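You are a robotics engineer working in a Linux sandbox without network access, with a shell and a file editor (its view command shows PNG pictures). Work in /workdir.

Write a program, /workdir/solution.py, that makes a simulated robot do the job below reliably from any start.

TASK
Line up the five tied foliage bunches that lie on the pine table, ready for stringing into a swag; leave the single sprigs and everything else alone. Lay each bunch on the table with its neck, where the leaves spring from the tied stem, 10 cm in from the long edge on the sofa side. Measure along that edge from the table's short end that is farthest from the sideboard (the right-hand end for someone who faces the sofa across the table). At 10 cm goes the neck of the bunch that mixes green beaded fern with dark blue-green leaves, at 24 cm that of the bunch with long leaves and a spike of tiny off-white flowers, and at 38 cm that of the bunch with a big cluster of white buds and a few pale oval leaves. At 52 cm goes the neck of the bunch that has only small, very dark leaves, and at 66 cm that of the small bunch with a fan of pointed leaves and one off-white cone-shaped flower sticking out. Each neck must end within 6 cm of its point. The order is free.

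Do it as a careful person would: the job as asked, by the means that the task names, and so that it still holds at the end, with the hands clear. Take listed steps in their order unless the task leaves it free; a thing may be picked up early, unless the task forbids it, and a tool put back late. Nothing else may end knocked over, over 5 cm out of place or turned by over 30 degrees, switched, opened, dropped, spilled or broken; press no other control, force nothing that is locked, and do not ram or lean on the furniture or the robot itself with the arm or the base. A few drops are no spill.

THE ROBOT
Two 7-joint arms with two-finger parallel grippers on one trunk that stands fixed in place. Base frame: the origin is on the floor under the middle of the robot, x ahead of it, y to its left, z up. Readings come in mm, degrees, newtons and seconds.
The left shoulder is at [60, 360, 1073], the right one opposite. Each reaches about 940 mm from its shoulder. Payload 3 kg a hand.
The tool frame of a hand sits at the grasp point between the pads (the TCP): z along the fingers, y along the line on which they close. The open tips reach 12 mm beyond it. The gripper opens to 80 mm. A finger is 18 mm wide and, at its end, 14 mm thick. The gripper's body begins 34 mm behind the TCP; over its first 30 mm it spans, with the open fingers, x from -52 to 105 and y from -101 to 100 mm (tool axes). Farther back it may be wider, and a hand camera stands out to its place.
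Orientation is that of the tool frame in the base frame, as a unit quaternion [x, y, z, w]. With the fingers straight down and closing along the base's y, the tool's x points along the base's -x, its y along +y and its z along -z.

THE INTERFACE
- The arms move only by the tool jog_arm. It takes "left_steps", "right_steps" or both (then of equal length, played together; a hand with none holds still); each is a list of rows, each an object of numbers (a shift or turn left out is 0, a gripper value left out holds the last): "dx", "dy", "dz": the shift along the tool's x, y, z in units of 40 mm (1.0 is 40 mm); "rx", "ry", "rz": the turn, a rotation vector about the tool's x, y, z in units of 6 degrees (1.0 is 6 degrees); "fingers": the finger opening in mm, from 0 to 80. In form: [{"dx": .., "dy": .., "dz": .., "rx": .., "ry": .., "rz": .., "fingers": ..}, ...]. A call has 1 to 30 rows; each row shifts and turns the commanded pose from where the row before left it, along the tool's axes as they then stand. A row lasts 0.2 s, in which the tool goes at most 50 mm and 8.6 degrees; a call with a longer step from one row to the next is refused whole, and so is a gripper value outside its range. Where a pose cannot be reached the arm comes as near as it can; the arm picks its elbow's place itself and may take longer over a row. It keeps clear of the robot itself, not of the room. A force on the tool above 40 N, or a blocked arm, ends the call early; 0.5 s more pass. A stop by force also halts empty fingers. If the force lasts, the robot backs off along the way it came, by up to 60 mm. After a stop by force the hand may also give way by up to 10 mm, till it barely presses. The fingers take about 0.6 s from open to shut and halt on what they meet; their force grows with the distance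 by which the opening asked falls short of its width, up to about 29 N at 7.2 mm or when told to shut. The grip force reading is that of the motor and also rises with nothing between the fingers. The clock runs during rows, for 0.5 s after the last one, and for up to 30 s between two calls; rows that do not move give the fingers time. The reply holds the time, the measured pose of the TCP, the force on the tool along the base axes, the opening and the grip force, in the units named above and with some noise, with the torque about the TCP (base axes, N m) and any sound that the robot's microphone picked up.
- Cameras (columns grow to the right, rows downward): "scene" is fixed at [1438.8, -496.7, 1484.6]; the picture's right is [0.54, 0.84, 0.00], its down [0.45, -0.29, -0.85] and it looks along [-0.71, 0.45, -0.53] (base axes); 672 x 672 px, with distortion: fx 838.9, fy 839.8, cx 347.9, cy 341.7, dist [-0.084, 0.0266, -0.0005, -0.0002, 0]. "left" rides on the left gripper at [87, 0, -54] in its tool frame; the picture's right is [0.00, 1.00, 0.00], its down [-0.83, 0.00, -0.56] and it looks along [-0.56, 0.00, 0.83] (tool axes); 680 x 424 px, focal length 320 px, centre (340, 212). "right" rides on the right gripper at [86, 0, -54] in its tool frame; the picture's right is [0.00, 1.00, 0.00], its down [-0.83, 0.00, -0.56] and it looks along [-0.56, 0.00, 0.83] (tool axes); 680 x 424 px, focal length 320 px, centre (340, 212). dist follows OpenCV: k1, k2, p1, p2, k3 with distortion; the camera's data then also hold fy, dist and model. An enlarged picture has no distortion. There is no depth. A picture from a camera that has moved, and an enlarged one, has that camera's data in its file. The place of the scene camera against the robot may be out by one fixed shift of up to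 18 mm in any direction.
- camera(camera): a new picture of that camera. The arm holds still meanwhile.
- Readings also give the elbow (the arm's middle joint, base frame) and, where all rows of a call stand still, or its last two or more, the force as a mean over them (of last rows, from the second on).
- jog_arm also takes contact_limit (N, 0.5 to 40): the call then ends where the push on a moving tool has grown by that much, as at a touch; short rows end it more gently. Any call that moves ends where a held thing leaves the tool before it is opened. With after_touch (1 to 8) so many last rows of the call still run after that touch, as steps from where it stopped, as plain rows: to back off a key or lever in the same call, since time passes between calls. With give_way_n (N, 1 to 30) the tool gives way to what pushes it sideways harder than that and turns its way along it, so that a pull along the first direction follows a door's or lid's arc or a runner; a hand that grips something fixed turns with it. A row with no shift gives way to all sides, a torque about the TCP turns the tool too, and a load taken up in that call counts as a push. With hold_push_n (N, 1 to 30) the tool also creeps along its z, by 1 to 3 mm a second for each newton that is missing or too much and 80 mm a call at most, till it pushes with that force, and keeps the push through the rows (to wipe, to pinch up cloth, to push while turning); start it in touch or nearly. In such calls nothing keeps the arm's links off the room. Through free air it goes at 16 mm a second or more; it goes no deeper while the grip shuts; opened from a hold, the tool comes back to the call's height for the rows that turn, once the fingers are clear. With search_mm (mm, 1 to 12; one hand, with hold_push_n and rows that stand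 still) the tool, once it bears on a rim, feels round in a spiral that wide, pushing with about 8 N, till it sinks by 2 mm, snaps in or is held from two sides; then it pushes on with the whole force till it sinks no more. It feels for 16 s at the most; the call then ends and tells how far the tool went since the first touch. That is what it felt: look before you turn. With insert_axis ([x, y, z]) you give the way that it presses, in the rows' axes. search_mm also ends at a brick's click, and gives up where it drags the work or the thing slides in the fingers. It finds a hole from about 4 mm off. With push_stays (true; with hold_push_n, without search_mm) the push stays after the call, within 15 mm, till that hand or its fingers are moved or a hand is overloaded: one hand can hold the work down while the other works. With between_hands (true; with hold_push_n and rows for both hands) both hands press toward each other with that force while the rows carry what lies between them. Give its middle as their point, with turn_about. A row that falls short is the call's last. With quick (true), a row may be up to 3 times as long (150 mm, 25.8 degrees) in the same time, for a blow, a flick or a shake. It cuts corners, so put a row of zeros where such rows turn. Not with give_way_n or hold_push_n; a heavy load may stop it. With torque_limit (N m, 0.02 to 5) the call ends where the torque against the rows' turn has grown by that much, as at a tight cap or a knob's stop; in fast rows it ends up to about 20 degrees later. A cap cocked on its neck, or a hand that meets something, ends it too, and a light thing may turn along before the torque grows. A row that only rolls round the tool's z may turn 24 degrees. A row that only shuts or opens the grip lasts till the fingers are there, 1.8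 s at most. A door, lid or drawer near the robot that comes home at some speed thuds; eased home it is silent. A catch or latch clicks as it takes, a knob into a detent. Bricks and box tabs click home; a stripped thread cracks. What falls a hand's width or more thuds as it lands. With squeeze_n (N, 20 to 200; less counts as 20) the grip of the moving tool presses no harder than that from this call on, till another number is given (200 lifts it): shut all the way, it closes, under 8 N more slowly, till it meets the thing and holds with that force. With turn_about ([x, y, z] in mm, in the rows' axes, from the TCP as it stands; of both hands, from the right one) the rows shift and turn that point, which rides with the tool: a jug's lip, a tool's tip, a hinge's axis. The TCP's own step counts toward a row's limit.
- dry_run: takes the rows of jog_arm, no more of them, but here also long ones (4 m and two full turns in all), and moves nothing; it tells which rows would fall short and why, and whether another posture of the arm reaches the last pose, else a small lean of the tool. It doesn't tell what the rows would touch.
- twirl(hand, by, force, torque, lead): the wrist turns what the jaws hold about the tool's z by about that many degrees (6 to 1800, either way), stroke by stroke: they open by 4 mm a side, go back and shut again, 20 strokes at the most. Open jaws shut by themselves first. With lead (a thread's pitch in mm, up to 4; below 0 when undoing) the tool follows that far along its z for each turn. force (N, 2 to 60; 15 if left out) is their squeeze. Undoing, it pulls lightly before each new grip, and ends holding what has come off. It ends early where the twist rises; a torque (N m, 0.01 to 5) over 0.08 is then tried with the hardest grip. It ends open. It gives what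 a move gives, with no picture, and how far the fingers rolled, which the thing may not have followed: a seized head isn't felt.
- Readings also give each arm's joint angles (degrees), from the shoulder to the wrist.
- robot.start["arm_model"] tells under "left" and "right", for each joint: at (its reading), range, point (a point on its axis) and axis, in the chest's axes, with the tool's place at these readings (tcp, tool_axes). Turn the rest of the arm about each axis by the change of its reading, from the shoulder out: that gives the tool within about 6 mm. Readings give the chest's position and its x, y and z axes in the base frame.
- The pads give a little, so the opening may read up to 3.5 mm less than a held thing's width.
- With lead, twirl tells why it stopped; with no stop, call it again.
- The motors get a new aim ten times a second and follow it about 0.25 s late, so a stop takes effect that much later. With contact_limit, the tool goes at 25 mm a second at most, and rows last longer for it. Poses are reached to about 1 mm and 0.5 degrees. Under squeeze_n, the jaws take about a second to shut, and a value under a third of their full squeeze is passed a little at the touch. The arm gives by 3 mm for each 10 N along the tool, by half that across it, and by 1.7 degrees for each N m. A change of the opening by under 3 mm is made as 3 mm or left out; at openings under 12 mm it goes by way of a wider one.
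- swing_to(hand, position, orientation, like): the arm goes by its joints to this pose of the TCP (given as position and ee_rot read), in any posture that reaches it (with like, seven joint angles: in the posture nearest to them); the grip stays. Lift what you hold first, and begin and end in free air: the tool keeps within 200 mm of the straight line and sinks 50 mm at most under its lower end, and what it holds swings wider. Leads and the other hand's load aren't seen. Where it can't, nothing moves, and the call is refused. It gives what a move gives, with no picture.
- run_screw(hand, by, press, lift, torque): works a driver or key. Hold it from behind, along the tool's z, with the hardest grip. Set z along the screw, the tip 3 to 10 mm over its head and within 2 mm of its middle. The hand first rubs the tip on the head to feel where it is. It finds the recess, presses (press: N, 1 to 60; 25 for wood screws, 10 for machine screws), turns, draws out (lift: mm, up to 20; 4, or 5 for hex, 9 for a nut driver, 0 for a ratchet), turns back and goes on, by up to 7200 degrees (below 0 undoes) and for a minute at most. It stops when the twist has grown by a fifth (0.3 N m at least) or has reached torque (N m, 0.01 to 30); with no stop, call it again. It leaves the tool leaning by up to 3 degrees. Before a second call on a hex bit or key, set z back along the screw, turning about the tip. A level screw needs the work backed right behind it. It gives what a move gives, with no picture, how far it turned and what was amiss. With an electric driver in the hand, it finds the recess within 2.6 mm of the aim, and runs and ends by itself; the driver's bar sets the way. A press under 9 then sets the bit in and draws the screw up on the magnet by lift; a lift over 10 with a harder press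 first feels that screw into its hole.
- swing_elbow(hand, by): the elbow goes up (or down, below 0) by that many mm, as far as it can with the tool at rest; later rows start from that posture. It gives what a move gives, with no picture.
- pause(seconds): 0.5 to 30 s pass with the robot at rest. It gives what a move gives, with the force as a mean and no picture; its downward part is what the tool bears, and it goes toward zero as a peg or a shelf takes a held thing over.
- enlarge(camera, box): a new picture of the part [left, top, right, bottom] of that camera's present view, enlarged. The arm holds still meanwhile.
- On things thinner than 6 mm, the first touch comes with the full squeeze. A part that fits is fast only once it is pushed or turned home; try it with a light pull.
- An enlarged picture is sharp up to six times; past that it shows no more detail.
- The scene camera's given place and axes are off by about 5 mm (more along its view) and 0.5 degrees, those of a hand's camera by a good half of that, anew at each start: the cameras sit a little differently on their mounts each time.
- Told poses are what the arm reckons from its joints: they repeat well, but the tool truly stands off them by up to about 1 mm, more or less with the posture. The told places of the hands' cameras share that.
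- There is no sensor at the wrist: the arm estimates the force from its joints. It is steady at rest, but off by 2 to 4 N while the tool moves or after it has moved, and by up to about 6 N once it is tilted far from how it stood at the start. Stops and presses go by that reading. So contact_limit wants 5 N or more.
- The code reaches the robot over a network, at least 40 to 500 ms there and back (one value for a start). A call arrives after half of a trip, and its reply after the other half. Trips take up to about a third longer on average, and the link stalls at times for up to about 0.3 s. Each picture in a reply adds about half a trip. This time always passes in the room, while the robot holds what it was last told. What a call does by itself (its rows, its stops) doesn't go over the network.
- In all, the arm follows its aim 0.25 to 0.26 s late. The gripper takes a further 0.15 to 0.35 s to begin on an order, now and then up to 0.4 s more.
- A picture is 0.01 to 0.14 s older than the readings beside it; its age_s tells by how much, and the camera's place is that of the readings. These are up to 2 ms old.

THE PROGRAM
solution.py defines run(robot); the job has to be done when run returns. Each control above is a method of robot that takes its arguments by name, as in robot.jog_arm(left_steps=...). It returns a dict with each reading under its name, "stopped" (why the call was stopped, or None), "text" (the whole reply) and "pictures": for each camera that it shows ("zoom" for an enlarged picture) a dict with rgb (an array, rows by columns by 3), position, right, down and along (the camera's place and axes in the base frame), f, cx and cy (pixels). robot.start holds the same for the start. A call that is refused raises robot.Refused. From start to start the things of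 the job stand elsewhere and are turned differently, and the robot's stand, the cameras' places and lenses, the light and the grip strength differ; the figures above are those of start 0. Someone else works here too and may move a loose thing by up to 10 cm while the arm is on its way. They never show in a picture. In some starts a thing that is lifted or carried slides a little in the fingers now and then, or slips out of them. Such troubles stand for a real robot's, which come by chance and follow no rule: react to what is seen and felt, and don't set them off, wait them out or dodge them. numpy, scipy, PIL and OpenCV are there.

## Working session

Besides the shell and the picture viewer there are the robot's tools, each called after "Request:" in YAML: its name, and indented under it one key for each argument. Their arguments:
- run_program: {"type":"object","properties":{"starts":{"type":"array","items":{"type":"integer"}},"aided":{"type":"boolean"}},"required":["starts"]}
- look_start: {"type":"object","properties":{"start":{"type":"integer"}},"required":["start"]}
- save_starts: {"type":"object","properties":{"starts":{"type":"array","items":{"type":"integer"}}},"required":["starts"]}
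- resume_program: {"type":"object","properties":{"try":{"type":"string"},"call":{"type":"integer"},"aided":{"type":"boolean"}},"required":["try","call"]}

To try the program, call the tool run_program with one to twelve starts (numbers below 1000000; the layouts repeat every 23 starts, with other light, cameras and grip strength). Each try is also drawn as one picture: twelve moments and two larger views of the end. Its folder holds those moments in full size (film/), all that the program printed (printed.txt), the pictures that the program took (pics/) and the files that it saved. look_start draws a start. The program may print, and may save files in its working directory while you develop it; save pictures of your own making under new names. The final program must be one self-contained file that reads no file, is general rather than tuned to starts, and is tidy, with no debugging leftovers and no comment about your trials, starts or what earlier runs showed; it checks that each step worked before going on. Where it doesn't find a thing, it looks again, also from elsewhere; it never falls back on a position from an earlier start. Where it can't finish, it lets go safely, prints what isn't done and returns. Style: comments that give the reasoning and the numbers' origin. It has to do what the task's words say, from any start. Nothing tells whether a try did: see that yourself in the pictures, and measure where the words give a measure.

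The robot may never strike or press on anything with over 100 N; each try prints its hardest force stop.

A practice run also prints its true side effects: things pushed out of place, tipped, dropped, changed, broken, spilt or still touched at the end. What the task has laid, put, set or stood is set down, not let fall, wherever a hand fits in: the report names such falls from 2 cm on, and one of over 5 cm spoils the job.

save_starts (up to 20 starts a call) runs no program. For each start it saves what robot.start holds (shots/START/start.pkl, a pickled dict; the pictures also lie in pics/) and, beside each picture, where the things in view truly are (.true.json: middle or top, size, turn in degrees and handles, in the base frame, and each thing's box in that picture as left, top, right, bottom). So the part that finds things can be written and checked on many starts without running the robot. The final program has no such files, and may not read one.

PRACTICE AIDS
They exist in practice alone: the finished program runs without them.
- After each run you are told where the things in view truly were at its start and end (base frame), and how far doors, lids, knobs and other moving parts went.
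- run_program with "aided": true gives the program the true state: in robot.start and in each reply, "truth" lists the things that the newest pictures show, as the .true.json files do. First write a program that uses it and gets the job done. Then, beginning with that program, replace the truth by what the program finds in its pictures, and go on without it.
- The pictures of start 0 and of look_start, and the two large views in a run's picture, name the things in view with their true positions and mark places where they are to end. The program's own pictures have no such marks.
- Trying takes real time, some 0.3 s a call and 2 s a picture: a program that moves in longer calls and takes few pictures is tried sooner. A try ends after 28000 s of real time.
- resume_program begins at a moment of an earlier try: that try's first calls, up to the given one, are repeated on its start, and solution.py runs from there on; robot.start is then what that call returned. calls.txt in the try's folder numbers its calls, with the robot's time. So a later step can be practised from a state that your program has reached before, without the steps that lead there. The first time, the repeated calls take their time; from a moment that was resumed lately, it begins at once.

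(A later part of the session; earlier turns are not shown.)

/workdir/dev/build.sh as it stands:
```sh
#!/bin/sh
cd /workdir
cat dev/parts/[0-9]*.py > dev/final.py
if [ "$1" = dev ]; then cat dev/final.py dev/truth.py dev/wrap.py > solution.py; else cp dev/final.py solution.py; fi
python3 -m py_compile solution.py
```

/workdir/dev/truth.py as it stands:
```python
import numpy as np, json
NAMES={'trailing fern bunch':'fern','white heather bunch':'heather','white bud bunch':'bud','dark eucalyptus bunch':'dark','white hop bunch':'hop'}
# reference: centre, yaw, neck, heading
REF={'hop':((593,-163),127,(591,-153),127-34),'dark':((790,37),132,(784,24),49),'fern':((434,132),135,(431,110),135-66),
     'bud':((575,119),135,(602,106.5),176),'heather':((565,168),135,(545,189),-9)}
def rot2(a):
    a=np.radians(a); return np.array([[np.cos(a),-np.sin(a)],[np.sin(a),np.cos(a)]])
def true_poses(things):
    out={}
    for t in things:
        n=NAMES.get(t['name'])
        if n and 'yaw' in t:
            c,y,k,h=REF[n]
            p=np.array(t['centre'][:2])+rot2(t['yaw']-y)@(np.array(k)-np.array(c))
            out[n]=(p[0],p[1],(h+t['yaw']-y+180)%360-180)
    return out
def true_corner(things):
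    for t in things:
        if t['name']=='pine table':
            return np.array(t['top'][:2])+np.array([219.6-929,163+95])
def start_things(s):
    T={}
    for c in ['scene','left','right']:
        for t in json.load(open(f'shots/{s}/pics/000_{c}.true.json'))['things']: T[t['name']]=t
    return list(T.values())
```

```bash
cd /workdir && sed -n 860,1312p solution.py
```

```text
        for hold in self.holds:
            strains = [self.strain(bunch, hold, pose) for pose in (start, target)]
            if max(strains) > 1:
                continue
            first, last = (hold.arm.wound(self.table.point(pose.place(grip)),
                                          self.table.angle + pose.heading + hold.flip)
                           for pose in (start, target))
            # The fingers go in a straight line, and the bunch turns about them.
            sites = np.linspace(start.place(grip), target.place(grip), 16)
            headings = start.heading + np.linspace(0, last - first, 16)
            way = [Pose(site - turn(heading) @ grip, heading, start.side)
                   for site, heading in zip(sites, headings)]
            # All of the way has to be in reach, and a bunch that slips has to land on the table.
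            if all(self.strain(bunch, hold, pose) <= 1.1 and pose.place(middle).min() > 15
                   for pose in way[3:-1:3]):
                cost = 2 * sum(strains) + abs(last - first) / 90 + self.hold_cost(bunch, hold)
                for pose in () if -6 <= hold.pitch <= 12 else (start, target):
                    cost += self.others[bunch].hits(pose.place(LOW_SIDE + grip), 10)
                yield cost + self.trail_cost(bunch, hold, way[1:]), hold

    def trail_cost(self, bunch, hold, way):
        """What the far end of a sagging bunch would brush as it trails over the table."""
        if hold.firm(bunch):
            return 0
        end = bunch.leaves[bunch.leaves[:, 0] > 0.7 * bunch.length]
        trail = np.vstack([pose.place(end) for pose in way])
        return RISKY * self.litter.hits(trail, 12) + self.others[bunch].hits(trail, CELL) / 50

    def firmly_held(self, bunch, pose):
        return any(hold.firm(bunch) and self.strain(bunch, hold, pose) < 0.7 for hold in self.holds)

    def later_goals(self, bunch):
        """The room that the other waiting bunches will need."""
        return Crowd(*(other.goal_pose(self.poses[other].side).place(other.body)
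                       for other in self.waiting if other is not bunch))

    def carries_home(self, bunch, overlap=3):
        """Carries to the bunch's point that lay at most so many of its cells on other bunches."""
        start, later = self.poses[bunch], self.later_goals(bunch)
        stems = Crowd(*(self.poses[other].place(other.finger_room)
                        for other in self.waiting if other is not bunch))
        for lean, shift in product(range(-20, 21, 10), ((0, 0), (12, 0), (-12, 0), (0, -12))):
            target = Pose(bunch.goal + shift, UPRIGHT + lean, start.side)
            body = target.place(bunch.body)
            # A bunch settles up to 7 degrees askew, which moves its far leaves by 20 mm.
            hits = (self.others[bunch].hits(body, CELL) + stems.hits(body, 20)
                    + 5 * self.crowding(bunch, target))
            if hits <= overlap:
                untidy = abs(lean) / 4 + np.hypot(*shift) / 3 + hits + later.hits(body, CELL) / 3
                for cost, hold in self.carry_costs(bunch, start, target):
                    yield untidy + cost, Carry(bunch, hold, target)

    def carries_aside(self, bunch):
        """Carries to a free spot, for the other arm to take over or to make way for a bunch."""
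        start, later = self.poses[bunch], self.later_goals(bunch)
        goal = bunch.goal_pose(start.side)
        in_the_way = (later.hits(self.bodies[bunch], CELL)
                      + self.others[bunch].hits(self.bodies[bunch], CELL) > 2)
        if not in_the_way and any(cost < RISKY for cost, _ in self.carry_costs(bunch, start, goal)):
            return
        spots = []
        for neck, heading in product(patch((100, 100), (700, 380), 40), range(0, 181, 45)):
            spot = Pose(neck, heading, start.side)
            body = spot.place(bunch.body)
            room = np.vstack([body, spot.place(bunch.finger_room * [1, 1.5])])
            if room.min() > 20 and not self.others[bunch].hits(room, 15):
                spots.append((later.hits(body, CELL) / 10 + self.litter.hits(room, 8) / 3
                              + np.linalg.norm(neck - bunch.goal) / 40, spot))
        for awkward, spot in spots:
            onward = [cost for cost, _ in self.carry_costs(bunch, spot, goal)]
            if self.firmly_held(bunch, spot) and not self.firmly_held(bunch, start):
                onward.append(30)       # A gain in itself, though two more carries must follow.
            for cost, hold in self.carry_costs(bunch, start, spot) if onward else ():
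                yield awkward + cost + min(onward), Carry(bunch, hold, spot)

    def sweeps(self, bunch):
        """Shut fingers land behind the stem's tip and push the neighbour's leaves aside."""
        pose = self.poses[bunch]
        # Sweeping gets two chances, and two more after each drag.
        chances = 2 + 2 * self.tried[bunch, Drag]
        if not self.crowding(bunch, pose) or self.tried[bunch, Sweep] >= chances:
            return
        half = np.array([FINGER_WIDTH / 2, FINGER_THICKNESS])
        fingers = patch(-half, half)
        behind = -(bunch.stem.length + FINGER_WIDTH / 2 + 7)       # 7: the survey's error.
        for free_side, hold in product((1, -1), self.holds):
            # The stroke ends with the fingers' far face 10 mm beyond the room that a grasp needs.
            start, end = np.array([behind, 30 * free_side]), np.array([behind, -22 * free_side])
            stroke = pose.place(np.vstack([fingers + stop for stop in np.linspace(start, end, 3)]))
            # The arm stands as if it held a bunch that lay that much farther back.
            as_if = pose._replace(neck=pose.place([behind + bunch.grip, 0]))
            strain = self.strain(bunch, hold, as_if)
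            if (strain < 0.8 and not self.others[bunch].hits(pose.place(fingers + start), CELL)
                    and self.others[bunch].hits(stroke, CELL) and not self.litter.hits(stroke, 3)):
                yield (2 * strain + self.hold_cost(bunch, hold),
                       Sweep(bunch, hold, pose.place(start), pose.place(end)))

    def hook_holds(self, bunch, point):
        """The holds in which shut fingers reach a point, the most upright first.

        They lean toward the shoulder, which adds up to 80 mm of reach.
        """
        for pitch, arm, skew in product((0, 15, 30), self.arms, (0, -20, 20)):
            position = self.table.point(point)
            yaw = bearing(arm.shoulder - position) + skew if pitch else arm.easy_yaw(position)
            hold = Hold(arm, yaw - self.table.angle - self.poses[bunch].heading, pitch)
            if self.hook_reaches(bunch, hold, point):
                yield hold

    def hook_reaches(self, bunch, hold, point):
        """As no close-up will move this aim, it may use part of the margin that a grasp keeps."""
        position = self.table.point(point, LEAF_HEIGHT + tip_drop(hold.pitch))
        yaw = self.table.angle + self.poses[bunch].heading + hold.flip
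        return (hold.pitch <= hold.arm.most_lean(position)
                and hold.arm.strain(position, yaw, hold.pitch) < 1.15)

    def drags(self, bunch):
        """Shut fingers come down behind the leaves and draw the bunch to a better place."""
        earlier = [move.start for move in self.history if isinstance(move, Drag)]
        if len(earlier) >= MAX_MOVES // 3:      # Keep most of the moves for carrying.
            return
        leaves = self.poses[bunch].place(bunch.leaves)
        middle = leaves.mean(axis=0)
        for direction, aside in product(range(0, 360, 15), range(-60, 61, 10)):
            axes = turn(direction)
            depths, offsets = ((leaves - middle) @ axes).T
            lane = depths[np.abs(offsets - aside) < FINGER_THICKNESS]
            if len(lane) < 40:      # Under 35 mm of leaves ahead would slip past the fingers.
                continue
            # Land behind the leaves or, if that is too far, on them, up to just past their ridge.
            for depth in np.arange(lane.min() - FINGER_THICKNESS, np.percentile(lane, 67), 4):
                start = middle + axes @ [depth, aside]
                holds = list(self.hook_holds(bunch, start))
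                if holds:
                    break
            else:
                continue
            # Where a drag has left the bunch lying, the next one should begin elsewhere.
            doubt = max(0, depth - lane.min()) / 5 + 3 * Crowd(*earlier).hits([start], 12)
            touch = middle + axes @ [max(depth, lane.min() - FINGER_WIDTH / 2), aside]
            for length in (45, 70, 95):
                end = start + length * axes[:, 0]
                hold = next((hold for hold in holds if self.hook_reaches(bunch, hold, end)), None)
                if hold is not None:
                    # The leaves may catch on either edge of the fingers.
                    outcome = np.mean([self.drag_cost(bunch, touch + edge, end + edge)
                                       for edge in (8 * axes[:, 1], -8 * axes[:, 1])])
                    bumps = self.others[bunch].hits(np.linspace(start, end, 4), 20)
                    yield doubt + length / 50 + outcome + 5 * bumps, Drag(bunch, hold, start, end)

    def drag_cost(self, bunch, start, end):
        """How badly a bunch would lie, and what it would disturb, if pushed from start to end."""
        pose, middle, way = self.poses[bunch], bunch.leaves.mean(axis=0), []
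        step = (end - start) / 5
        for point in start + np.outer(range(5), step):
            # Pushed off its middle, a bunch turns as well; it rests some 45 mm round that middle.
            lever = point - pose.place(middle)
            swing = np.degrees(np.linalg.det([lever, step]) / (45 ** 2 + lever @ lever))
            pose = Pose(point + step + turn(swing) @ (pose.neck - point),
                        pose.heading + swing, pose.side)
            way.append(pose.place(bunch.body))
        if pose.place(middle).min() < 60 or pose.neck.min() < 30:       # Too near an edge.
            return np.inf
        strain = self.least_strain(bunch, pose)
        return (5 * strain + 20 * max(0, strain - 0.7)
                + self.crowding(bunch, pose) / 3 + self.littered(bunch, pose)
                + self.litter.hits(np.vstack(way), 8) / 5
                + self.others[bunch].hits(way[-1], 10) / 5)
# ---------------------------------------------------------------- the job

class Job:
    # Camera places in front of the robot from which to look down for the table's corner.
    OVERVIEWS = ((480, 120, 1180), (480, -10, 1180), (400, 250, 1180), (400, -120, 1180))
    # Where on the table the camera stands for a survey. From the first place, 440 mm up, four
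    # enlarged parts cover the whole line and all that lies in reach behind it.
    STATIONS = ((370, 100), (560, 180), (180, 180))
    STEM_FOUND = 0.55       # Of 1: more than a stick, a tip or a ring alone can score (0.4).

    def __init__(self, robot):
        self.robot = robot
        self.arms = [Arm(robot, 'left'), Arm(robot, 'right')]
        self.table = self.survey = None
        self.tables = {}        # As each arm has felt it: their readings are each 1 mm out.
        self.litter = np.empty((0, 2))
        self.sightings = []
        self.history = []       # The moves begun so far.
        self.fallen = set()     # Bunches that were picked up and have not been set down.
        self.retries = Counter()        # Of an arm's calibration, and of a bunch's close-up.
        self.regrips = Counter()        # Of a bunch that sagged.
        self.setbacks = 0       # Moves that have failed in a row.
        self.holding = False

    # -- getting about

    def height(self):
        """Of the fingertips above the table."""
        return self.arm.position[2] - tip_drop(self.arm.pitch) - self.table.top

    def above(self, uv, height):
        """The TCP's position with the fingertips at this height over a table point."""
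        return self.table.point(uv, height + tip_drop(self.arm.pitch))

    def straight_to(self, height):
        return self.arm.position + [0, 0, height - self.height()]

    def rise(self):
        """Straight up, and slowly while the fingers are still among leaves."""
        if self.table is None:
            return
        for height, step in ((CLOSE_UP, 15), (HOVER, 40)):
            if self.height() < height - 5:
                self.arm.glide(self.straight_to(height), self.arm.yaw, self.arm.pitch, step)

    def withdraw(self):
        """Leave the table with an empty hand, however the last move has ended."""
        if self.holding:
            self.set_down()
        self.rise()
        if self.arm.tangled:
            self.arm.park()

    def use(self, arm):
        """Only one arm is over the table at a time."""
        self.rise()
        for other in self.arms:
            if other is not arm:
                other.park()
        self.arm, self.table = arm, self.tables.get(arm, self.table)

    def approach(self, hold, heading, uv, height, fingers):
        """Come down from above to a height that is still clear of all leaves."""
        self.use(hold.arm)
        position = self.table.point(uv, HOVER + tip_drop(hold.pitch))
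        yaw = self.arm.wound(position, self.table.angle + heading + hold.flip)
        self.arm.travel(position, yaw, hold.pitch, fingers)
        self.arm.move(self.above(uv, height), step=30)

    # -- looking

    def find_table(self):
        self.use(self.arm)
        for place in self.OVERVIEWS:
            try:
                self.withdraw()
                self.arm.aim_camera(np.array(place), 0, CAMERA_TILT)
                picture = self.arm.look()
                sighting = sight_corner(picture)
            except Trouble:
                continue
            if sighting is not None:
                self.sightings.append((picture['position'], *sighting))
                for earlier in self.sightings[:-1]:
                    self.table = triangulate_table([earlier, self.sightings[-1]])
                    if self.table is not None:
                        self.sightings = [earlier, self.sightings[-1]]
                        return
        raise Trouble("the table's corner was not found")

    def look_round(self):
        """Survey the table: from further places if a bunch is missing or moves keep failing."""
        self.withdraw()
        pictures = []
        for count in range(len(self.STATIONS)):
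            station = self.STATIONS[(self.setbacks // 2 + count) % len(self.STATIONS)]
            for pitch in (0, 25):       # The far half, then the near half.
                self.arm.aim_camera(self.table.point(station, 440), self.table.angle + 90, pitch)
                pictures += [self.arm.look([left, 0, left + 450, FINGER_ROW]) for left in (230, 0)]
            self.survey = Survey(self.table, pictures, self.litter)
            if len(self.survey.poses) == len(BUNCHES):
                self.litter = self.survey.litter        # No unrecognised bunch is among it.
                return

    def calibrate(self, arm):
        """Touch a bare spot for the table's height, and check the camera on the fingertips.

        A grasp has to be right to about 3 mm, which the camera's told place alone is not.
        """
        things = Crowd(self.survey.litter,
                       *(pose.place(bunch.body) for bunch, pose in self.survey.poses.items()))

        def merit(uv):
            position = self.table.point(uv)
            return min(things.gaps(uv), 110) - 100 * arm.strain(position, arm.easy_yaw(position), 0)

        spots = sorted(patch((100, 80), (660, 440), 40), key=merit, reverse=True)
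        spot = spots[2 * self.retries[arm] % 10]
        self.retries[arm] += 1
        heading = arm.easy_yaw(self.table.point(spot)) - self.table.angle
        # The height from two pictures may be out by 15 mm.
        self.approach(Hold(arm, 0, 0), heading, spot, 55, OPENING)
        if not arm.feel(self.above(spot, -20), step=TOUCH_STEP) or self.height() > 20:
            raise Trouble('the fingers did not meet the table where it should be')
        top = self.table.top + self.height()
        arm.move(self.straight_to(self.height() + 15))
        picture = arm.look()
        seen = fingertip_pixel(picture)
        if seen is None:
            raise Trouble('the spot for the touch was not bare')
        *told, depth = project(picture, arm.position + arm.rotation.apply(FINGERTIP_EDGE))
        arm.camera_shift = (told - seen) * depth / picture['f']
        corner = np.mean([eye + ray * (eye[2] - top) for eye, ray, _ in self.sightings], axis=0)
        self.table = self.tables[arm] = Table(corner[:2], self.table.angle, top)

    # -- the three moves

    def grasp(self, bunch, hold):
        """Take the stem just behind the wire loop, with the fingertips down on the table.

        Returns the bunch's pose as the close-up has shown it.
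        """
        pose = self.survey.poses[bunch]
        landing = pose.place([-bunch.grip - SLIDE_IN, 0])
        self.approach(hold, pose.heading, landing, CLOSE_UP, OPENING)
        arm = self.arm
        score, seen = fit_stem(self.table, arm.look(), bunch, pose)
        if score > self.STEM_FOUND:
            pose = seen
        elif self.retries[bunch] < 3:       # After that it is hidden, not gone.
            self.retries[bunch] += 1
            raise Trouble('its stem is not where the survey showed it')
        yaw = arm.yaw + wrap(self.table.angle + pose.heading + hold.flip - arm.yaw)
        # A finger that lands on the loop stops 2 to 4 mm high; then try again farther back. If
        # moves keep failing, the table's height may be what is wrong, so allow a little more.
        highest = 1.6 + 0.5 * min(self.setbacks, 3)
        for back in (bunch.grip, bunch.grip + SLIDE_IN):
            landing = pose.place([-back - SLIDE_IN, 0])
            arm.move(self.straight_to(CLOSE_UP))
            arm.move(self.above(landing, CLOSE_UP), yaw)
            # Aim well into the table: only a stop by touch takes the pressure off again.
            if not arm.feel(self.above(landing, 5), step=2):
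                arm.feel(self.above(landing, -6), step=TOUCH_STEP)
            if self.height() < highest:
                break
        else:
            raise Trouble('the fingers landed on something')
        # Pads that press on the table jam as they close, and 1.5 mm above it they barely catch a
        # thin stem. So rise by a hair from where they landed, and slide in on that level.
        arm.glide(self.straight_to(self.height() + 0.4), yaw, hold.pitch, 2)
        arm.glide(self.above(pose.place([-back, 0]), self.height()), yaw, hold.pitch, 2)
        self.holding = True
        arm.set_fingers(0)
        # The pads give, so a stem may read thinner; a loop or leaves add 5 mm or more.
        if not 0.4 * bunch.pinch < arm.opening < bunch.pinch + 4:
            raise Trouble(f'the fingers closed to {arm.opening:.0f} mm, not on the bare stem')
        return pose

    def pick_up(self, bunch, hold):
        """Grasp and lift a bunch, and see that it hangs level where the plan counts on that."""
        pose = self.grasp(bunch, hold)
        neck = self.table.point(pose.neck, bunch.stem.height + bunch.stem.width / 2)
        before = self.arm.look()
        self.fallen.add(bunch)
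        self.arm.move(self.straight_to(CARRY), step=9)
        # From about 13 degrees on, its far end would trail on the table. A new grip mostly helps.
        if (hold.firm(bunch) and self.regrips[bunch] < 2
                and sag_between(before, self.arm.look(), neck) > 10):
            self.regrips[bunch] += 1
            raise Trouble('it sags in the fingers')

    def set_down(self):
        """Lower what the hand holds until it rests, and only then open."""
        for _ in range(2):      # Drooping leaves may meet the table first.
            if self.arm.opening > 1 and self.height() > 3:
                self.arm.feel(self.straight_to(0.5), step=4)
        # Open no wider than needed, so as not to push twine or leaves about.
        self.arm.set_fingers(min(self.arm.opening + 12, 80))
        self.holding = False

    def carry(self, bunch, hold, target):
        """Take a bunch by its stem, carry it low over the table and lay it at the target."""
        self.pick_up(bunch, hold)
        arm = self.arm
        site = target.place([-bunch.grip, 0])
        yaw = arm.wound(self.table.point(site), self.table.angle + target.heading + hold.flip)
        arm.move(self.above(site, CARRY), yaw, step=30)
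        if arm.opening < 0.4 * bunch.pinch:
            raise Trouble('it slipped out of the fingers')
        self.set_down()
        self.fallen.discard(bunch)
        # Back away from the loop before rising, or a finger could hook it.
        away = self.above(target.place([-bunch.grip - SLIDE_IN, 0]), self.height() + 0.5)
        arm.glide(away, arm.yaw, arm.pitch, 4)

    def sweep(self, bunch, hold, start, end):
        """Push a neighbour's leaves away from the stem with the side of the shut fingers."""
        self.approach(hold, self.survey.poses[bunch].heading, start, CLOSE_UP, 0)
        # 3 mm over the table the fingers catch every leaf, yet pass over twine.
        self.arm.feel(self.above(start, 3), step=4)
        if self.height() > 7:
            raise Trouble('the fingers landed on something')
        self.arm.feel(self.above(end, 3), step=5)
        # Ease off the leaves, so that they don't ride up with the fingers.
        ease = self.above(start, 3) - self.arm.position
        self.arm.feel(self.arm.position + ease * 5 / max(np.linalg.norm(ease), 5), step=5)

    def drag(self, bunch, hold, start, end):
        """Hook the shut fingers behind the leaves and draw the bunch over the table."""
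        self.approach(hold, self.survey.poses[bunch].heading, start, CLOSE_UP + 10, 0)
        # A leaning hand stays higher, so that its low side clears the leaves.
        lowest = 3 + hold.pitch / 3
        self.arm.feel(self.above(start, lowest), step=3)
        # Fingers that rest on leaves press by another millimetre, about 3 N, to keep their hold.
        self.arm.feel(self.above(end, max(self.height() - 1, lowest)), 5, force=2 * TOUCH_FORCE)

    # -- putting it together

    def work(self):
        self.find_table()
        actions = {Carry: self.carry, Sweep: self.sweep, Drag: self.drag}
        for _ in range(MAX_MOVES):
            try:
                self.look_round()
                planner = Planner(self.table, self.survey, self.arms, self.arm,
                                  self.history, self.fallen)
                move = planner.next_move()
                if move is None:
                    # Before giving up, see the table from each station.
                    if planner.finished() or self.setbacks >= 2 * len(self.STATIONS):
                        return
                    raise Trouble('no useful move was seen')
                if move.hold.arm not in self.tables:
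                    self.calibrate(move.hold.arm)
                    continue
                print(f'{type(move).__name__}: {move.bunch.name}, {move.hold.arm.side} arm')
                self.history.append(move)
                actions[type(move)](*move)
                self.setbacks = 0
            except (Trouble, self.robot.Refused) as trouble:
                print(f'  That did not work: {trouble}')
                self.setbacks += 1
        self.look_round()

    def report(self):
        poses = self.survey.poses if self.survey else {}
        for bunch in BUNCHES:
            if bunch not in poses:
                print(f'NOT DONE: the {bunch.name} was not found')
                continue
            miss = np.linalg.norm(poses[bunch].neck - bunch.goal)
            verdict = 'Done' if miss < TOLERANCE else 'NOT DONE'
            print(f'{verdict}: the neck of the {bunch.name} is {miss:.0f} mm from its point')


def run(robot):
    job = Job(robot)
    try:
        job.work()
    except (Trouble, robot.Refused) as trouble:
        print(f'Stopped: {trouble}')
        with suppress(Trouble, robot.Refused):
            job.withdraw()
    job.report()
```

```bash
cd /workdir && tail -3 dev/parts/5*.py; head -3 dev/parts/6_job.py; printf '\n\n' >> dev/parts/5*.py; ls dev/parts; cat > dev/inject3.py <<'EOF'


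_sb=sag_between; _k=[0]
def sag_between(*a):
    s=_sb(*a); _k[0]+=1
    if _k[0] in (1,4): s=25
    print('   sag',s); return s
EOF
sh dev/build.sh dev && cat dev/inject3.py >> solution.py && python3 -m py_compile solution.py; cat dev/wrap.py | head -60
```

```text
                + self.crowding(bunch, pose) / 3 + self.littered(bunch, pose)
                + self.litter.hits(np.vstack(way), 8) / 5
                + self.others[bunch].hits(way[-1], 10) / 5)
# ---------------------------------------------------------------- the job

class Job:
1_head.py
2_bunches.py
3_vision.py
4_arm.py
5_plan.py
6_job.py


# ---- dev only
import pickle as _pk
_run=run; MAXCALL=10000
def run(robot):
    log=[('',robot.start)]; T={}; st={'tag':'','n':0}; jf=open('jog.txt','w')
    NM=dict(zip(BUNCHES,('fern','heather','bud','dark','hop')))
    class P:
        start=robot.start; Refused=robot.Refused
        def __getattr__(s,k):
            def f(**a):
                if st['n']>=MAXCALL: raise SystemExit
                r=getattr(robot,k)(**a)
                if 'truth' in r: T.update(true_poses(r['truth']))
                st['n']+=1
                if k in('camera','enlarge'): log.append((st['tag'],r))
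                else:
                    sd='left' if ('left_steps' in a or a.get('hand')=='left') else 'right'
                    ax=Rotation.from_quat(r[sd+'_ee_rot']).as_matrix()
                    ex=[l for l in r['text'].split('\n') if not l.startswith(('t:','left_','right_','chest','stops so','left joints','right joints'))]
                    jf.write('%d %s %s %s y%d p%d w%.1f J%s F%s %s\n'%(st['n'],k[:3],sd[0],np.round(r[sd+'_position'],1).tolist(),wrap(bearing(ax[:2,1])-90),np.degrees(np.arctan2(ax[2,0],-ax[2,2])),r[sd+'_grip_width'],np.round(r[sd+'_joint angles']).astype(int).tolist(),np.round(r[sd+'_force']).astype(int).tolist(),' | '.join(ex)[:150]+(' STOPS'+r['text'].split('stops so far:')[1][:3] if 'stops so far' in r['text'] else ''))); jf.flush()
                return r
            return f
    def err(t,b,p):
        if NM[b] not in T: return ''
        q=T[NM[b]]; e=(p.neck-t.coordinates(np.array(q)))@turn(q[2]-t.angle); return '(%.1f %.1f %d%s)'%(*e,wrap(p.heading+t.angle-q[2]),'' if p.side>0 else 'M')
    g=globals(); fs=g['fit_stem']; meta=[]
    def fit(t,pic,b,pose):
        s,p=fs(t,pic,b,pose); print('   fit %.2f'%s,err(t,b,pose),err(t,b,p),end=''); meta.append(('fit',len(log)-1,NM[b],dict(pic,rgb=None),vars(t).copy(),tuple(pose),T.get(NM[b]))); return s,p
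    g['fit_stem']=fit
    lr=Job.look_round; gr=Job.grasp; ca=Job.calibrate; cy=Job.carry; ft=Job.find_table
    def look(s):
        st['tag']='survey'; n=len(log); lr(s); st['tag']='other'; v=s.survey
        meta.append(('survey',n,len(log),s.arm.camera_shift,vars(s.table).copy(),dict(T)))
        bad=[b for b in BUNCHES if b not in v.poses or (NM[b] in T and (v.poses[b].side<0 or np.linalg.norm(v.poses[b].neck-s.table.coordinates(np.array(T[NM[b]])))>15))]
        if bad: print('   survey',*['%s %s'%(NM[b],err(s.table,b,v.poses[b]) if b in v.poses else 'MISS') for b in bad])
    def grasp(s,b,h):
        try: return gr(s,b,h)
        finally: print(' f%d p%d h%.1f w%.1f'%(h.flip,h.pitch,s.height(),s.arm.opening))
    def cal(s,a):
        t=s.table.top; ca(s,a); print('   cal',a.side,a.camera_shift.round(1),'%.1f %.1f'%(t,s.table.top),s.table.corner.round(),round(s.table.angle,1))
    dg=Job.drag; pend=[]
    def drag(s,b,h,a,e):
        p=s.survey.poses[b]; pend.append((b,p)); mid=p.place(b.leaves.mean(0)); d=e-a; aside=((a-mid)@turn(bearing(d)))[1]
        print('   at',((a-p.neck)@turn(p.heading)).round(),'dir %d L%d aside%d p%d'%(wrap(bearing(d)-p.heading),np.linalg.norm(d),aside,h.pitch),'from',p.neck.round(),round(p.heading),end='')
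        try: return dg(s,b,h,a,e)
        finally: print(' h%.1f left%.0f'%(s.height(),np.linalg.norm(s.table.coordinates(s.arm.position)-e)),'STOP' if s.arm.stopped else '')
    look0=look
    def look(s):
        look0(s)
        while pend:
            b,p=pend.pop(); q=s.survey.poses.get(b)
            if q: m=b.leaves.mean(0); print('   -> shift',((q.place(m)-p.place(m))@turn(p.heading)).round(),'swing',round(wrap(q.heading-p.heading)))
    Job.drag=drag
    mv=Arm.move; cur={}
    def carry(s,b,h,t):
        cur.update(j=s,b=b); cur['o']=[]
        try: return cy(s,b,h,t)
        finally: print('   tilt/foot',*cur['o']); cur.clear()
```

Request:
run_program:
  starts: [3033]
  aided: true

```text
start 3033: the program ran to its end; ended at 569 s after 370 calls; force stops 0; side effects: none; picture: runs/047_start3033/film.png
truly, at the start (base frame, mm): white hop bunch middle [582.0, -158.0, 725.0], turned 151.0 degrees; pine table top [964.0, -130.0, 720.0], turned 135.0 degrees; dark eucalyptus bunch middle [819.0, 62.0, 734.0], turned 120.0 degrees; white bud bunch middle [610.0, 84.0, 729.0], turned 136.0 degrees; trailing fern bunch middle [432.0, 53.0, 724.0], turned 160.0 degrees; white heather bunch middle [601.0, 133.0, 727.0], turned 135.0 degrees; sage leaf spray of the white bud bunch middle [574.0, 116.0, 736.0], turned to -0.3 degrees (shut 0.0, open 30.0); main spray of the white bud bunch middle [518.0, 99.0, 729.0], turned to 1.7 degrees (shut 0.0, open 30.0); white bud spray of the white bud bunch middle [564.0, 67.0, 739.0], turned to -4.7 degrees (shut 0.0, open 30.0); main spray of the trailing fern bunch middle [453.0, 149.0, 724.0], turned to 1.2 degrees (shut 0.0, open 30.0); bead fern spray of the trailing fern bunch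 middle [440.0, 132.0, 728.0], turned to -0.4 degrees (shut 0.0, open 30.0); leaf rosette of the white heather bunch middle [614.0, 124.0, 730.0], turned to -0.8 degrees (shut 0.0, open 30.0); dark eucalyptus spray of the trailing fern bunch middle [405.0, 124.0, 732.0], turned to 1.2 degrees (shut 0.0, open 30.0); willow leaf spray of the white heather bunch middle [685.0, 131.0, 728.0], turned to -0.2 degrees (shut 0.0, open 30.0); main spray of the white heather bunch middle [687.0, 91.0, 729.0], turned to -0.3 degrees (shut 0.0, open 30.0); white hop spray of the white hop bunch middle [514.0, -98.0, 732.0], turned to -0.7 degrees (shut 0.0, open 30.0)
truly, at the end (base frame, mm): white hop bunch middle [789.0, -290.0, 725.0], turned 85.0 degrees; pine table top [964.0, -130.0, 720.0], turned 135.0 degrees; dark eucalyptus bunch middle [703.0, -163.0, 734.0], turned 125.0 degrees; white bud bunch middle [625.0, -63.0, 727.0], turned 9.0 degrees; trailing fern bunch middle [408.0, 136.0, 724.0], turned 109.0 degrees; white heather bunch middle [527.0, 24.0, 727.0], turned -170.0 degrees; white bud spray of the white bud bunch middle [640.0, -17.0, 740.0], turned to -4.9 degrees (shut 0.0, open 30.0); sage leaf spray of the white bud bunch middle [672.0, -54.0, 733.0], turned to -0.8 degrees (shut 0.0, open 30.0); main spray of the white bud bunch middle [692.0, 2.0, 731.0], turned to 1.3 degrees (shut 0.0, open 30.0); short piece of twine middle [584.0, -76.0, 721.0]; leaf rosette of the white heather bunch middle [541.0, 30.0, 730.0], turned to -1.2 degrees (shut 0.0, open 30.0); main spray of the white heather bunch middle [611.0, 71.0, 729.0], turned to -0.3 degrees (shut 0.0, open 30.0); willow leaf spray of the white heather bunch middle [577.0, 92.0, 728.0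], turned to -0.2 degrees (shut 0.0, open 30.0); dark eucalyptus spray of the dark eucalyptus bunch middle [741.0, -138.0, 736.0], turned to -2.0 degrees (shut 0.0, open 30.0); main spray of the dark eucalyptus bunch middle [766.0, -118.0, 729.0], turned to -0.0 degrees (shut 0.0, open 30.0); twine offcut middle [851.0, -67.0, 721.0]
truly, parts that move: sage leaf spray of the white bud bunch turns from 0 (shut) to 30 (open) degrees: -0.3 at the start, -0.8 to 1.7 on the way, -0.8 at the end; main spray of the white bud bunch turns from 0 (shut) to 30 (open) degrees: 1.7 at the start, -1.2 to 1.8 on the way, 1.3 at the end; white bud spray of the white bud bunch turns from 0 (shut) to 30 (open) degrees: -4.7 at the start, -4.9 to -3.5 on the way, -4.9 at the end; main spray of the trailing fern bunch turns from 0 (shut) to 30 (open) degrees: 1.2 at the start, -0.9 to 3.5 on the way, 1.5 at the end; bead fern spray of the trailing fern bunch turns from 0 (shut) to 30 (open) degrees: -0.4 at the start, -2.7 to 0.8 on the way, -0.3 at the end; leaf rosette of the white heather bunch turns from 0 (shut) to 30 (open) degrees: -0.8 at the start, -2.5 to -0.8 on the way, -1.2 at the end; dark eucalyptus spray of the trailing fern bunch turns from 0 (shut) to 30 (open) degrees: 1.2 at the start, -5.3 to 2.2 on the way, 1.4 at the end; willow leaf spray of the white heather bunch turns from 0 (shut) to 30 (open) degrees: -0.2 at the start, -5.7 to 0 on the way, -0.2 at the end
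   cal right [1.9 1.4] 717.1 720.5 [257. 118.] -45.0
Carry: cone flower bunch, right arm
   fit 0.86 (2.0 -5.0 0) (1.7 -0.9 -2) f0 p0 h-0.0 w4.8
   sag 25
   tilt/foot 0/47
  That did not work: it sags in the fingers
Carry: cone flower bunch, right arm
   fit 0.87 (1.5 -3.9 0) (1.6 -0.7 -3) f0 p-6 h0.2 w5.1
   sag 0
   tilt/foot 0/47
  That did not work: stopped in row 6 (right hand): the held thing left the tool; the commanded pose is now the measured one
Carry: cone flower bunch, right arm
   fit 0.90 (1.7 0.1 -1) (1.9 -1.0 -4) f0 p6 h0.3 w4.8
   sag 0
   tilt/foot 1/46
  That did not work: stopped in row 7 (right hand): the held thing left the tool; the commanded pose is now the measured one
Carry: cone flower bunch, right arm
   fit 0.75 (2.9 4.1 -1) (1.4 -0.1 -4) f0 p-12 h0.1 w5.4
   tilt/foot 2/46 2/46
Sweep: white bud bunch, right arm
Carry: white bud bunch, right arm
   fit 0.81 (-2.0 -1.3 0) (-0.6 -2.7 -3) f0 p6 h1.9 w5.1
   sag 25
   tilt/foot 22/27
  That did not work: it sags in the fingers
Carry: white bud bunch, right arm
   fit 0.65 (-5.0 -1.0 0) (-2.5 -2.1 -3) f0 p-6 h0.4 w4.1
   sag 0
   tilt/foot 26/29 26/30
Carry: flower spike bunch, right arm
   fit 0.80 (2.2 4.1 -2) (-0.9 0.1 -2) f0 p0 h0.1 w8.8
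   sag 1
   tilt/foot 0/46 2/43
Carry: fern bunch, right arm
   fit 0.83 (-3.4 -0.1 -2) (1.1 -0.8 0) f0 p0 h0.0 w4.8
   tilt/foot
  That did not work: stopped in row 6 (right hand): the held thing left the tool; the commanded pose is now the measured one
Carry: fern bunch, right arm
   fit 0.84 (-3.0 -2.1 -1) (1.4 -0.9 1) f0 p0 h0.2 w4.8
   tilt/foot 1/44 1/46
   cal left [0.7 2.5] 720.5 720.8 [257. 118.] -45.0
Carry: dark leaf bunch, left arm
   fit 0.83 (-2.6 0.7 -2) (-0.5 0.0 3) f180 p12 h0.4 w6.1
   tilt/foot 1/46 1/47
Carry: dark leaf bunch, right arm
   fit 0.80 (-3.9 -1.3 -1) (-1.0 1.3 4) f0 p-6 h0.4 w5.8
   sag 0
   tilt/foot 0/46 5/41
Done: the neck of the fern bunch is 1 mm from its point
Done: the neck of the flower spike bunch is 4 mm from its point
Done: the neck of the white bud bunch is 6 mm from its point
Done: the neck of the dark leaf bunch is 9 mm from its point
Done: the neck of the cone flower bunch is 8 mm from its point
```

```bash
cd /workdir && sed -n 60,100p dev/wrap.py; ls runs | tail -30; cat runs/04*_start3033/printed.txt | head -40; grep -n "left the tool" runs/047_start3033/jog.txt; for d in runs/0[34]*; do echo $d $(grep -c "left the tool\|slipped" $d/printed.txt) $(grep -c "^Carry" $d/printed.txt); done
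```

```text
        finally: print('   tilt/foot',*cur['o']); cur.clear()
    def move(a,*p,**k):
        mv(a,*p,**k)
        if cur and cur['j'].holding:
            r=robot.camera(camera=a.side)
            for t in r.get('truth',()):
                if NAMES.get(t['name'])==NM[cur['b']]: cur['o'].append('%s/%.0f'%(t.get('tilt'),t['foot_top_z'][0]-720)); pairs[-1]['after'].append((r['pictures'][a.side]['rgb'],t.get('tilt'),t['foot_top_z'][0]-720))
    pairs=[]; gr2=grasp
    def grasp(s,b,h):
        o=gr2(s,b,h); pairs.append(dict(b=NM[b],flip=h.flip,pitch=h.pitch,pos=s.arm.position,rot=s.arm.rotation.as_quat(),before=s.arm.look(),after=[])); return o
    Job.carry=carry; Arm.move=move
    Job.look_round=look; Job.grasp=grasp; Job.calibrate=cal
    try: _run(P())
    finally: _pk.dump(pairs,open('pairs.pkl','wb'))
035_start2004
035_start2006
035_start2014
035_start2021
035_start2023
036_start2002
036_start2004
037_start2004
038_start2002
039_start2002
040_start2004
040_start70
040_start81
040_start89
041_start3014
041_start3016
041_start3021
041_start3024
041_start3033
041_start3035
042_start3014
042_start3024
043_start3014
044_start2018
044_start3014
044_start3021
045_start2018
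046_start2018
046_start3014
047_start3033
Carry: cone flower bunch, right arm
Sweep: white bud bunch, right arm
Carry: white bud bunch, right arm
Carry: flower spike bunch, right arm
Carry: fern bunch, right arm
Carry: dark leaf bunch, left arm
Carry: dark leaf bunch, right arm
Done: the neck of the fern bunch is 1 mm from its point
Done: the neck of the flower spike bunch is 1 mm from its point
Done: the neck of the white bud bunch is 6 mm from its point
Done: the neck of the dark leaf bunch is 5 mm from its point
Done: the neck of the cone flower bunch is 11 mm from its point
   cal right [1.9 1.4] 717.1 720.5 [257. 118.] -45.0
Carry: cone flower bunch, right arm
   fit 0.86 (2.0 -5.0 0) (1.7 -0.9 -2) f0 p0 h-0.0 w4.8
   sag 25
   tilt/foot 0/47
  That did not work: it sags in the fingers
Carry: cone flower bunch, right arm
   fit 0.87 (1.5 -3.9 0) (1.6 -0.7 -3) f0 p-6 h0.2 w5.1
   sag 0
   tilt/foot 0/47
  That did not work: stopped in row 6 (right hand): the held thing left the tool; the commanded pose is now the measured one
Carry: cone flower bunch, right arm
   fit 0.90 (1.7 0.1 -1) (1.9 -1.0 -4) f0 p6 h0.3 w4.8
   sag 0
   tilt/foot 1/46
  That did not work: stopped in row 7 (right hand): the held thing left the tool; the commanded pose is now the measured one
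Carry: cone flower bunch, right arm
   fit 0.75 (2.9 4.1 -1) (1.4 -0.1 -4) f0 p-12 h0.1 w5.4
   tilt/foot 2/46 2/46
Sweep: white bud bunch, right arm
Carry: white bud bunch, right arm
   fit 0.81 (-2.0 -1.3 0) (-0.6 -2.7 -3) f0 p6 h1.9 w5.1
   sag 25
   tilt/foot 22/27
  That did not work: it sags in the fingers
Carry: white bud bunch, right arm
   fit 0.65 (-5.0 -1.0 0) (-2.5 -2.1 -3) f0 p-6 h0.4 w4.1
   sag 0
49:72 jog r [683.2, -233.9, 780.8] y79 p-6 w0.0 J[2, 40, 9, 108, 0, 30, -71] F[0, 1, 0] stopped in row 6 (right hand): the held thing left the tool; the commanded pose is now the measured one
67:98 jog r [775.6, -297.3, 780.6] y44 p6 w0.0 J[9, 55, -5, 76, 0, 54, -38] F[1, 2, 0] stopped in row 7 (right hand): the held thing left the tool; the commanded pose is now the measured one
169:242 jog r [441.6, 9.7, 779.8] y94 p0 w0.0 J[39, 28, 5, 130, -6, 22, -46] F[1, 0, 0] stopped in row 6 (right hand): the held thing left the tool; the commanded pose is now the measured one
runs/030_start1012 0 5
runs/030_start1014 1 6
runs/030_start1020 0 5
runs/030_start1023 0 5
runs/030_start1024 0 5
runs/030_start1034 2 7
runs/031_start1023 0 1
runs/032_start1023 0 1
runs/033_start54 0 5
runs/033_start57 0 6
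runs/033_start59 0 5
runs/033_start65 0 5
runs/033_start68 0 5
runs/034_start2009 0 5
runs/034_start2010 0 5
runs/034_start2012 1 7
runs/034_start2015 0 5
runs/034_start2018 3 8
runs/034_start2020 1 6
runs/035_start2002 1 8
runs/035_start2004 0 6
runs/035_start2006 0 5
runs/035_start2014 1 6
runs/035_start2021 0 6
runs/035_start2023 0 5
runs/036_start2002 0 6
runs/036_start2004 0 6
runs/037_start2004 0 0
runs/038_start2002 0 0
runs/039_start2002 0 0
runs/040_start2004 0 7
runs/040_start70 0 6
runs/040_start81 0 5
runs/040_start89 0 6
runs/041_start3014 0 6
runs/041_start3016 0 7
runs/041_start3021 1 6
runs/041_start3024 0 6
runs/041_start3033 0 6
runs/041_start3035 0 5
runs/042_start3014 1 7
runs/042_start3024 0 6
runs/043_start3014 0 0
runs/044_start2018 0 5
runs/044_start3014 0 6
runs/044_start3021 0 5
runs/045_start2018 2 0
runs/046_start2018 0 5
runs/046_start3014 2 7
runs/047_start3033 3 11
```

View /workdir/runs/047_start3033/film.png

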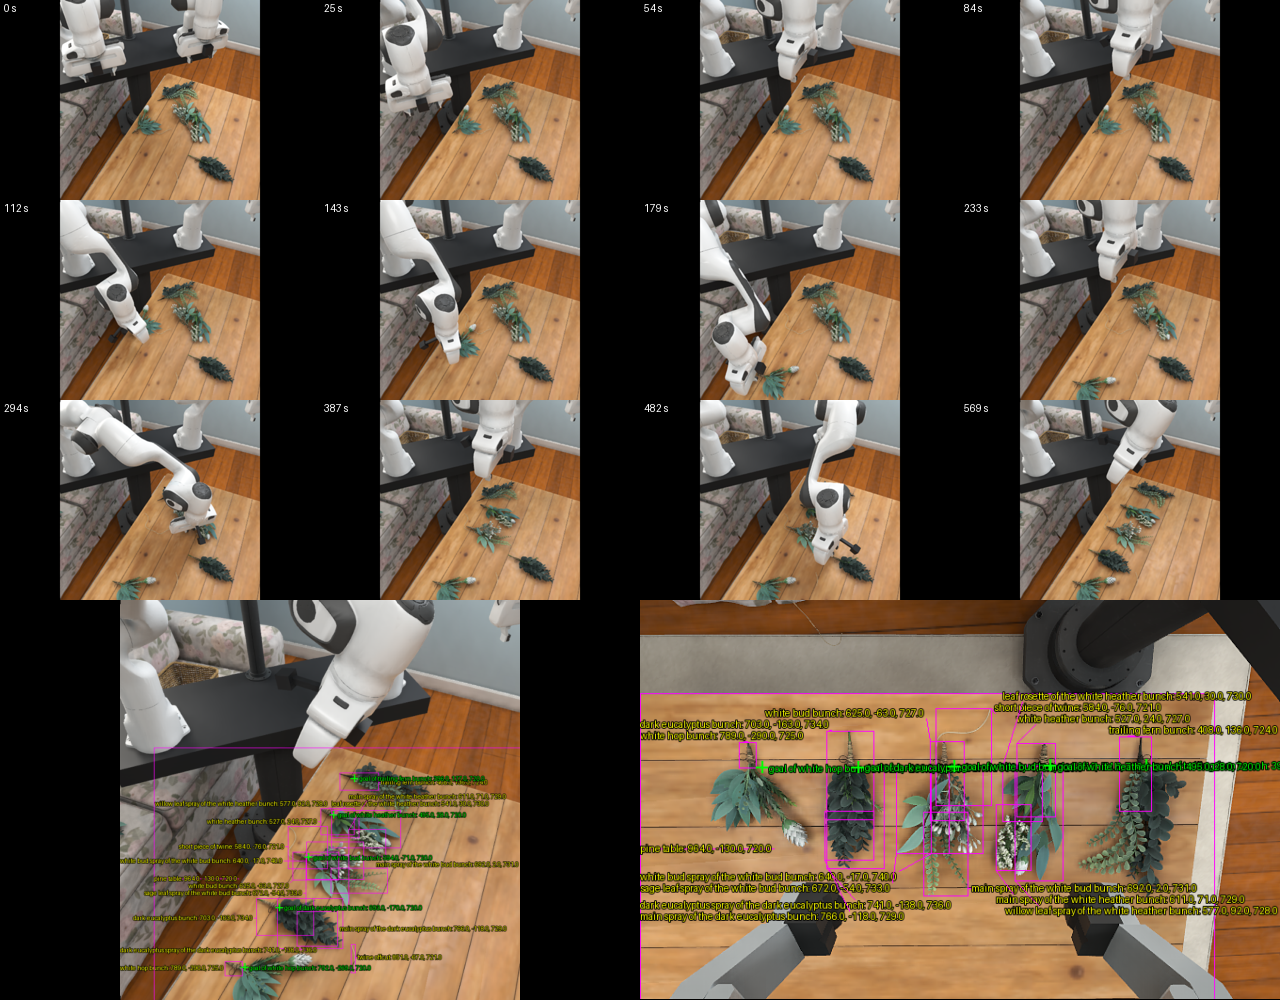

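```bash
cd /workdir && sh dev/build.sh && cp solution.py dev/cand_048.py && diff solution.py dev/cand_046.py; grep -c "truth\|pickle\|open(" solution.py; awk 'length>100' solution.py | wc -l
```

```text
1028,1029d1027
< 
< 
0
0
```

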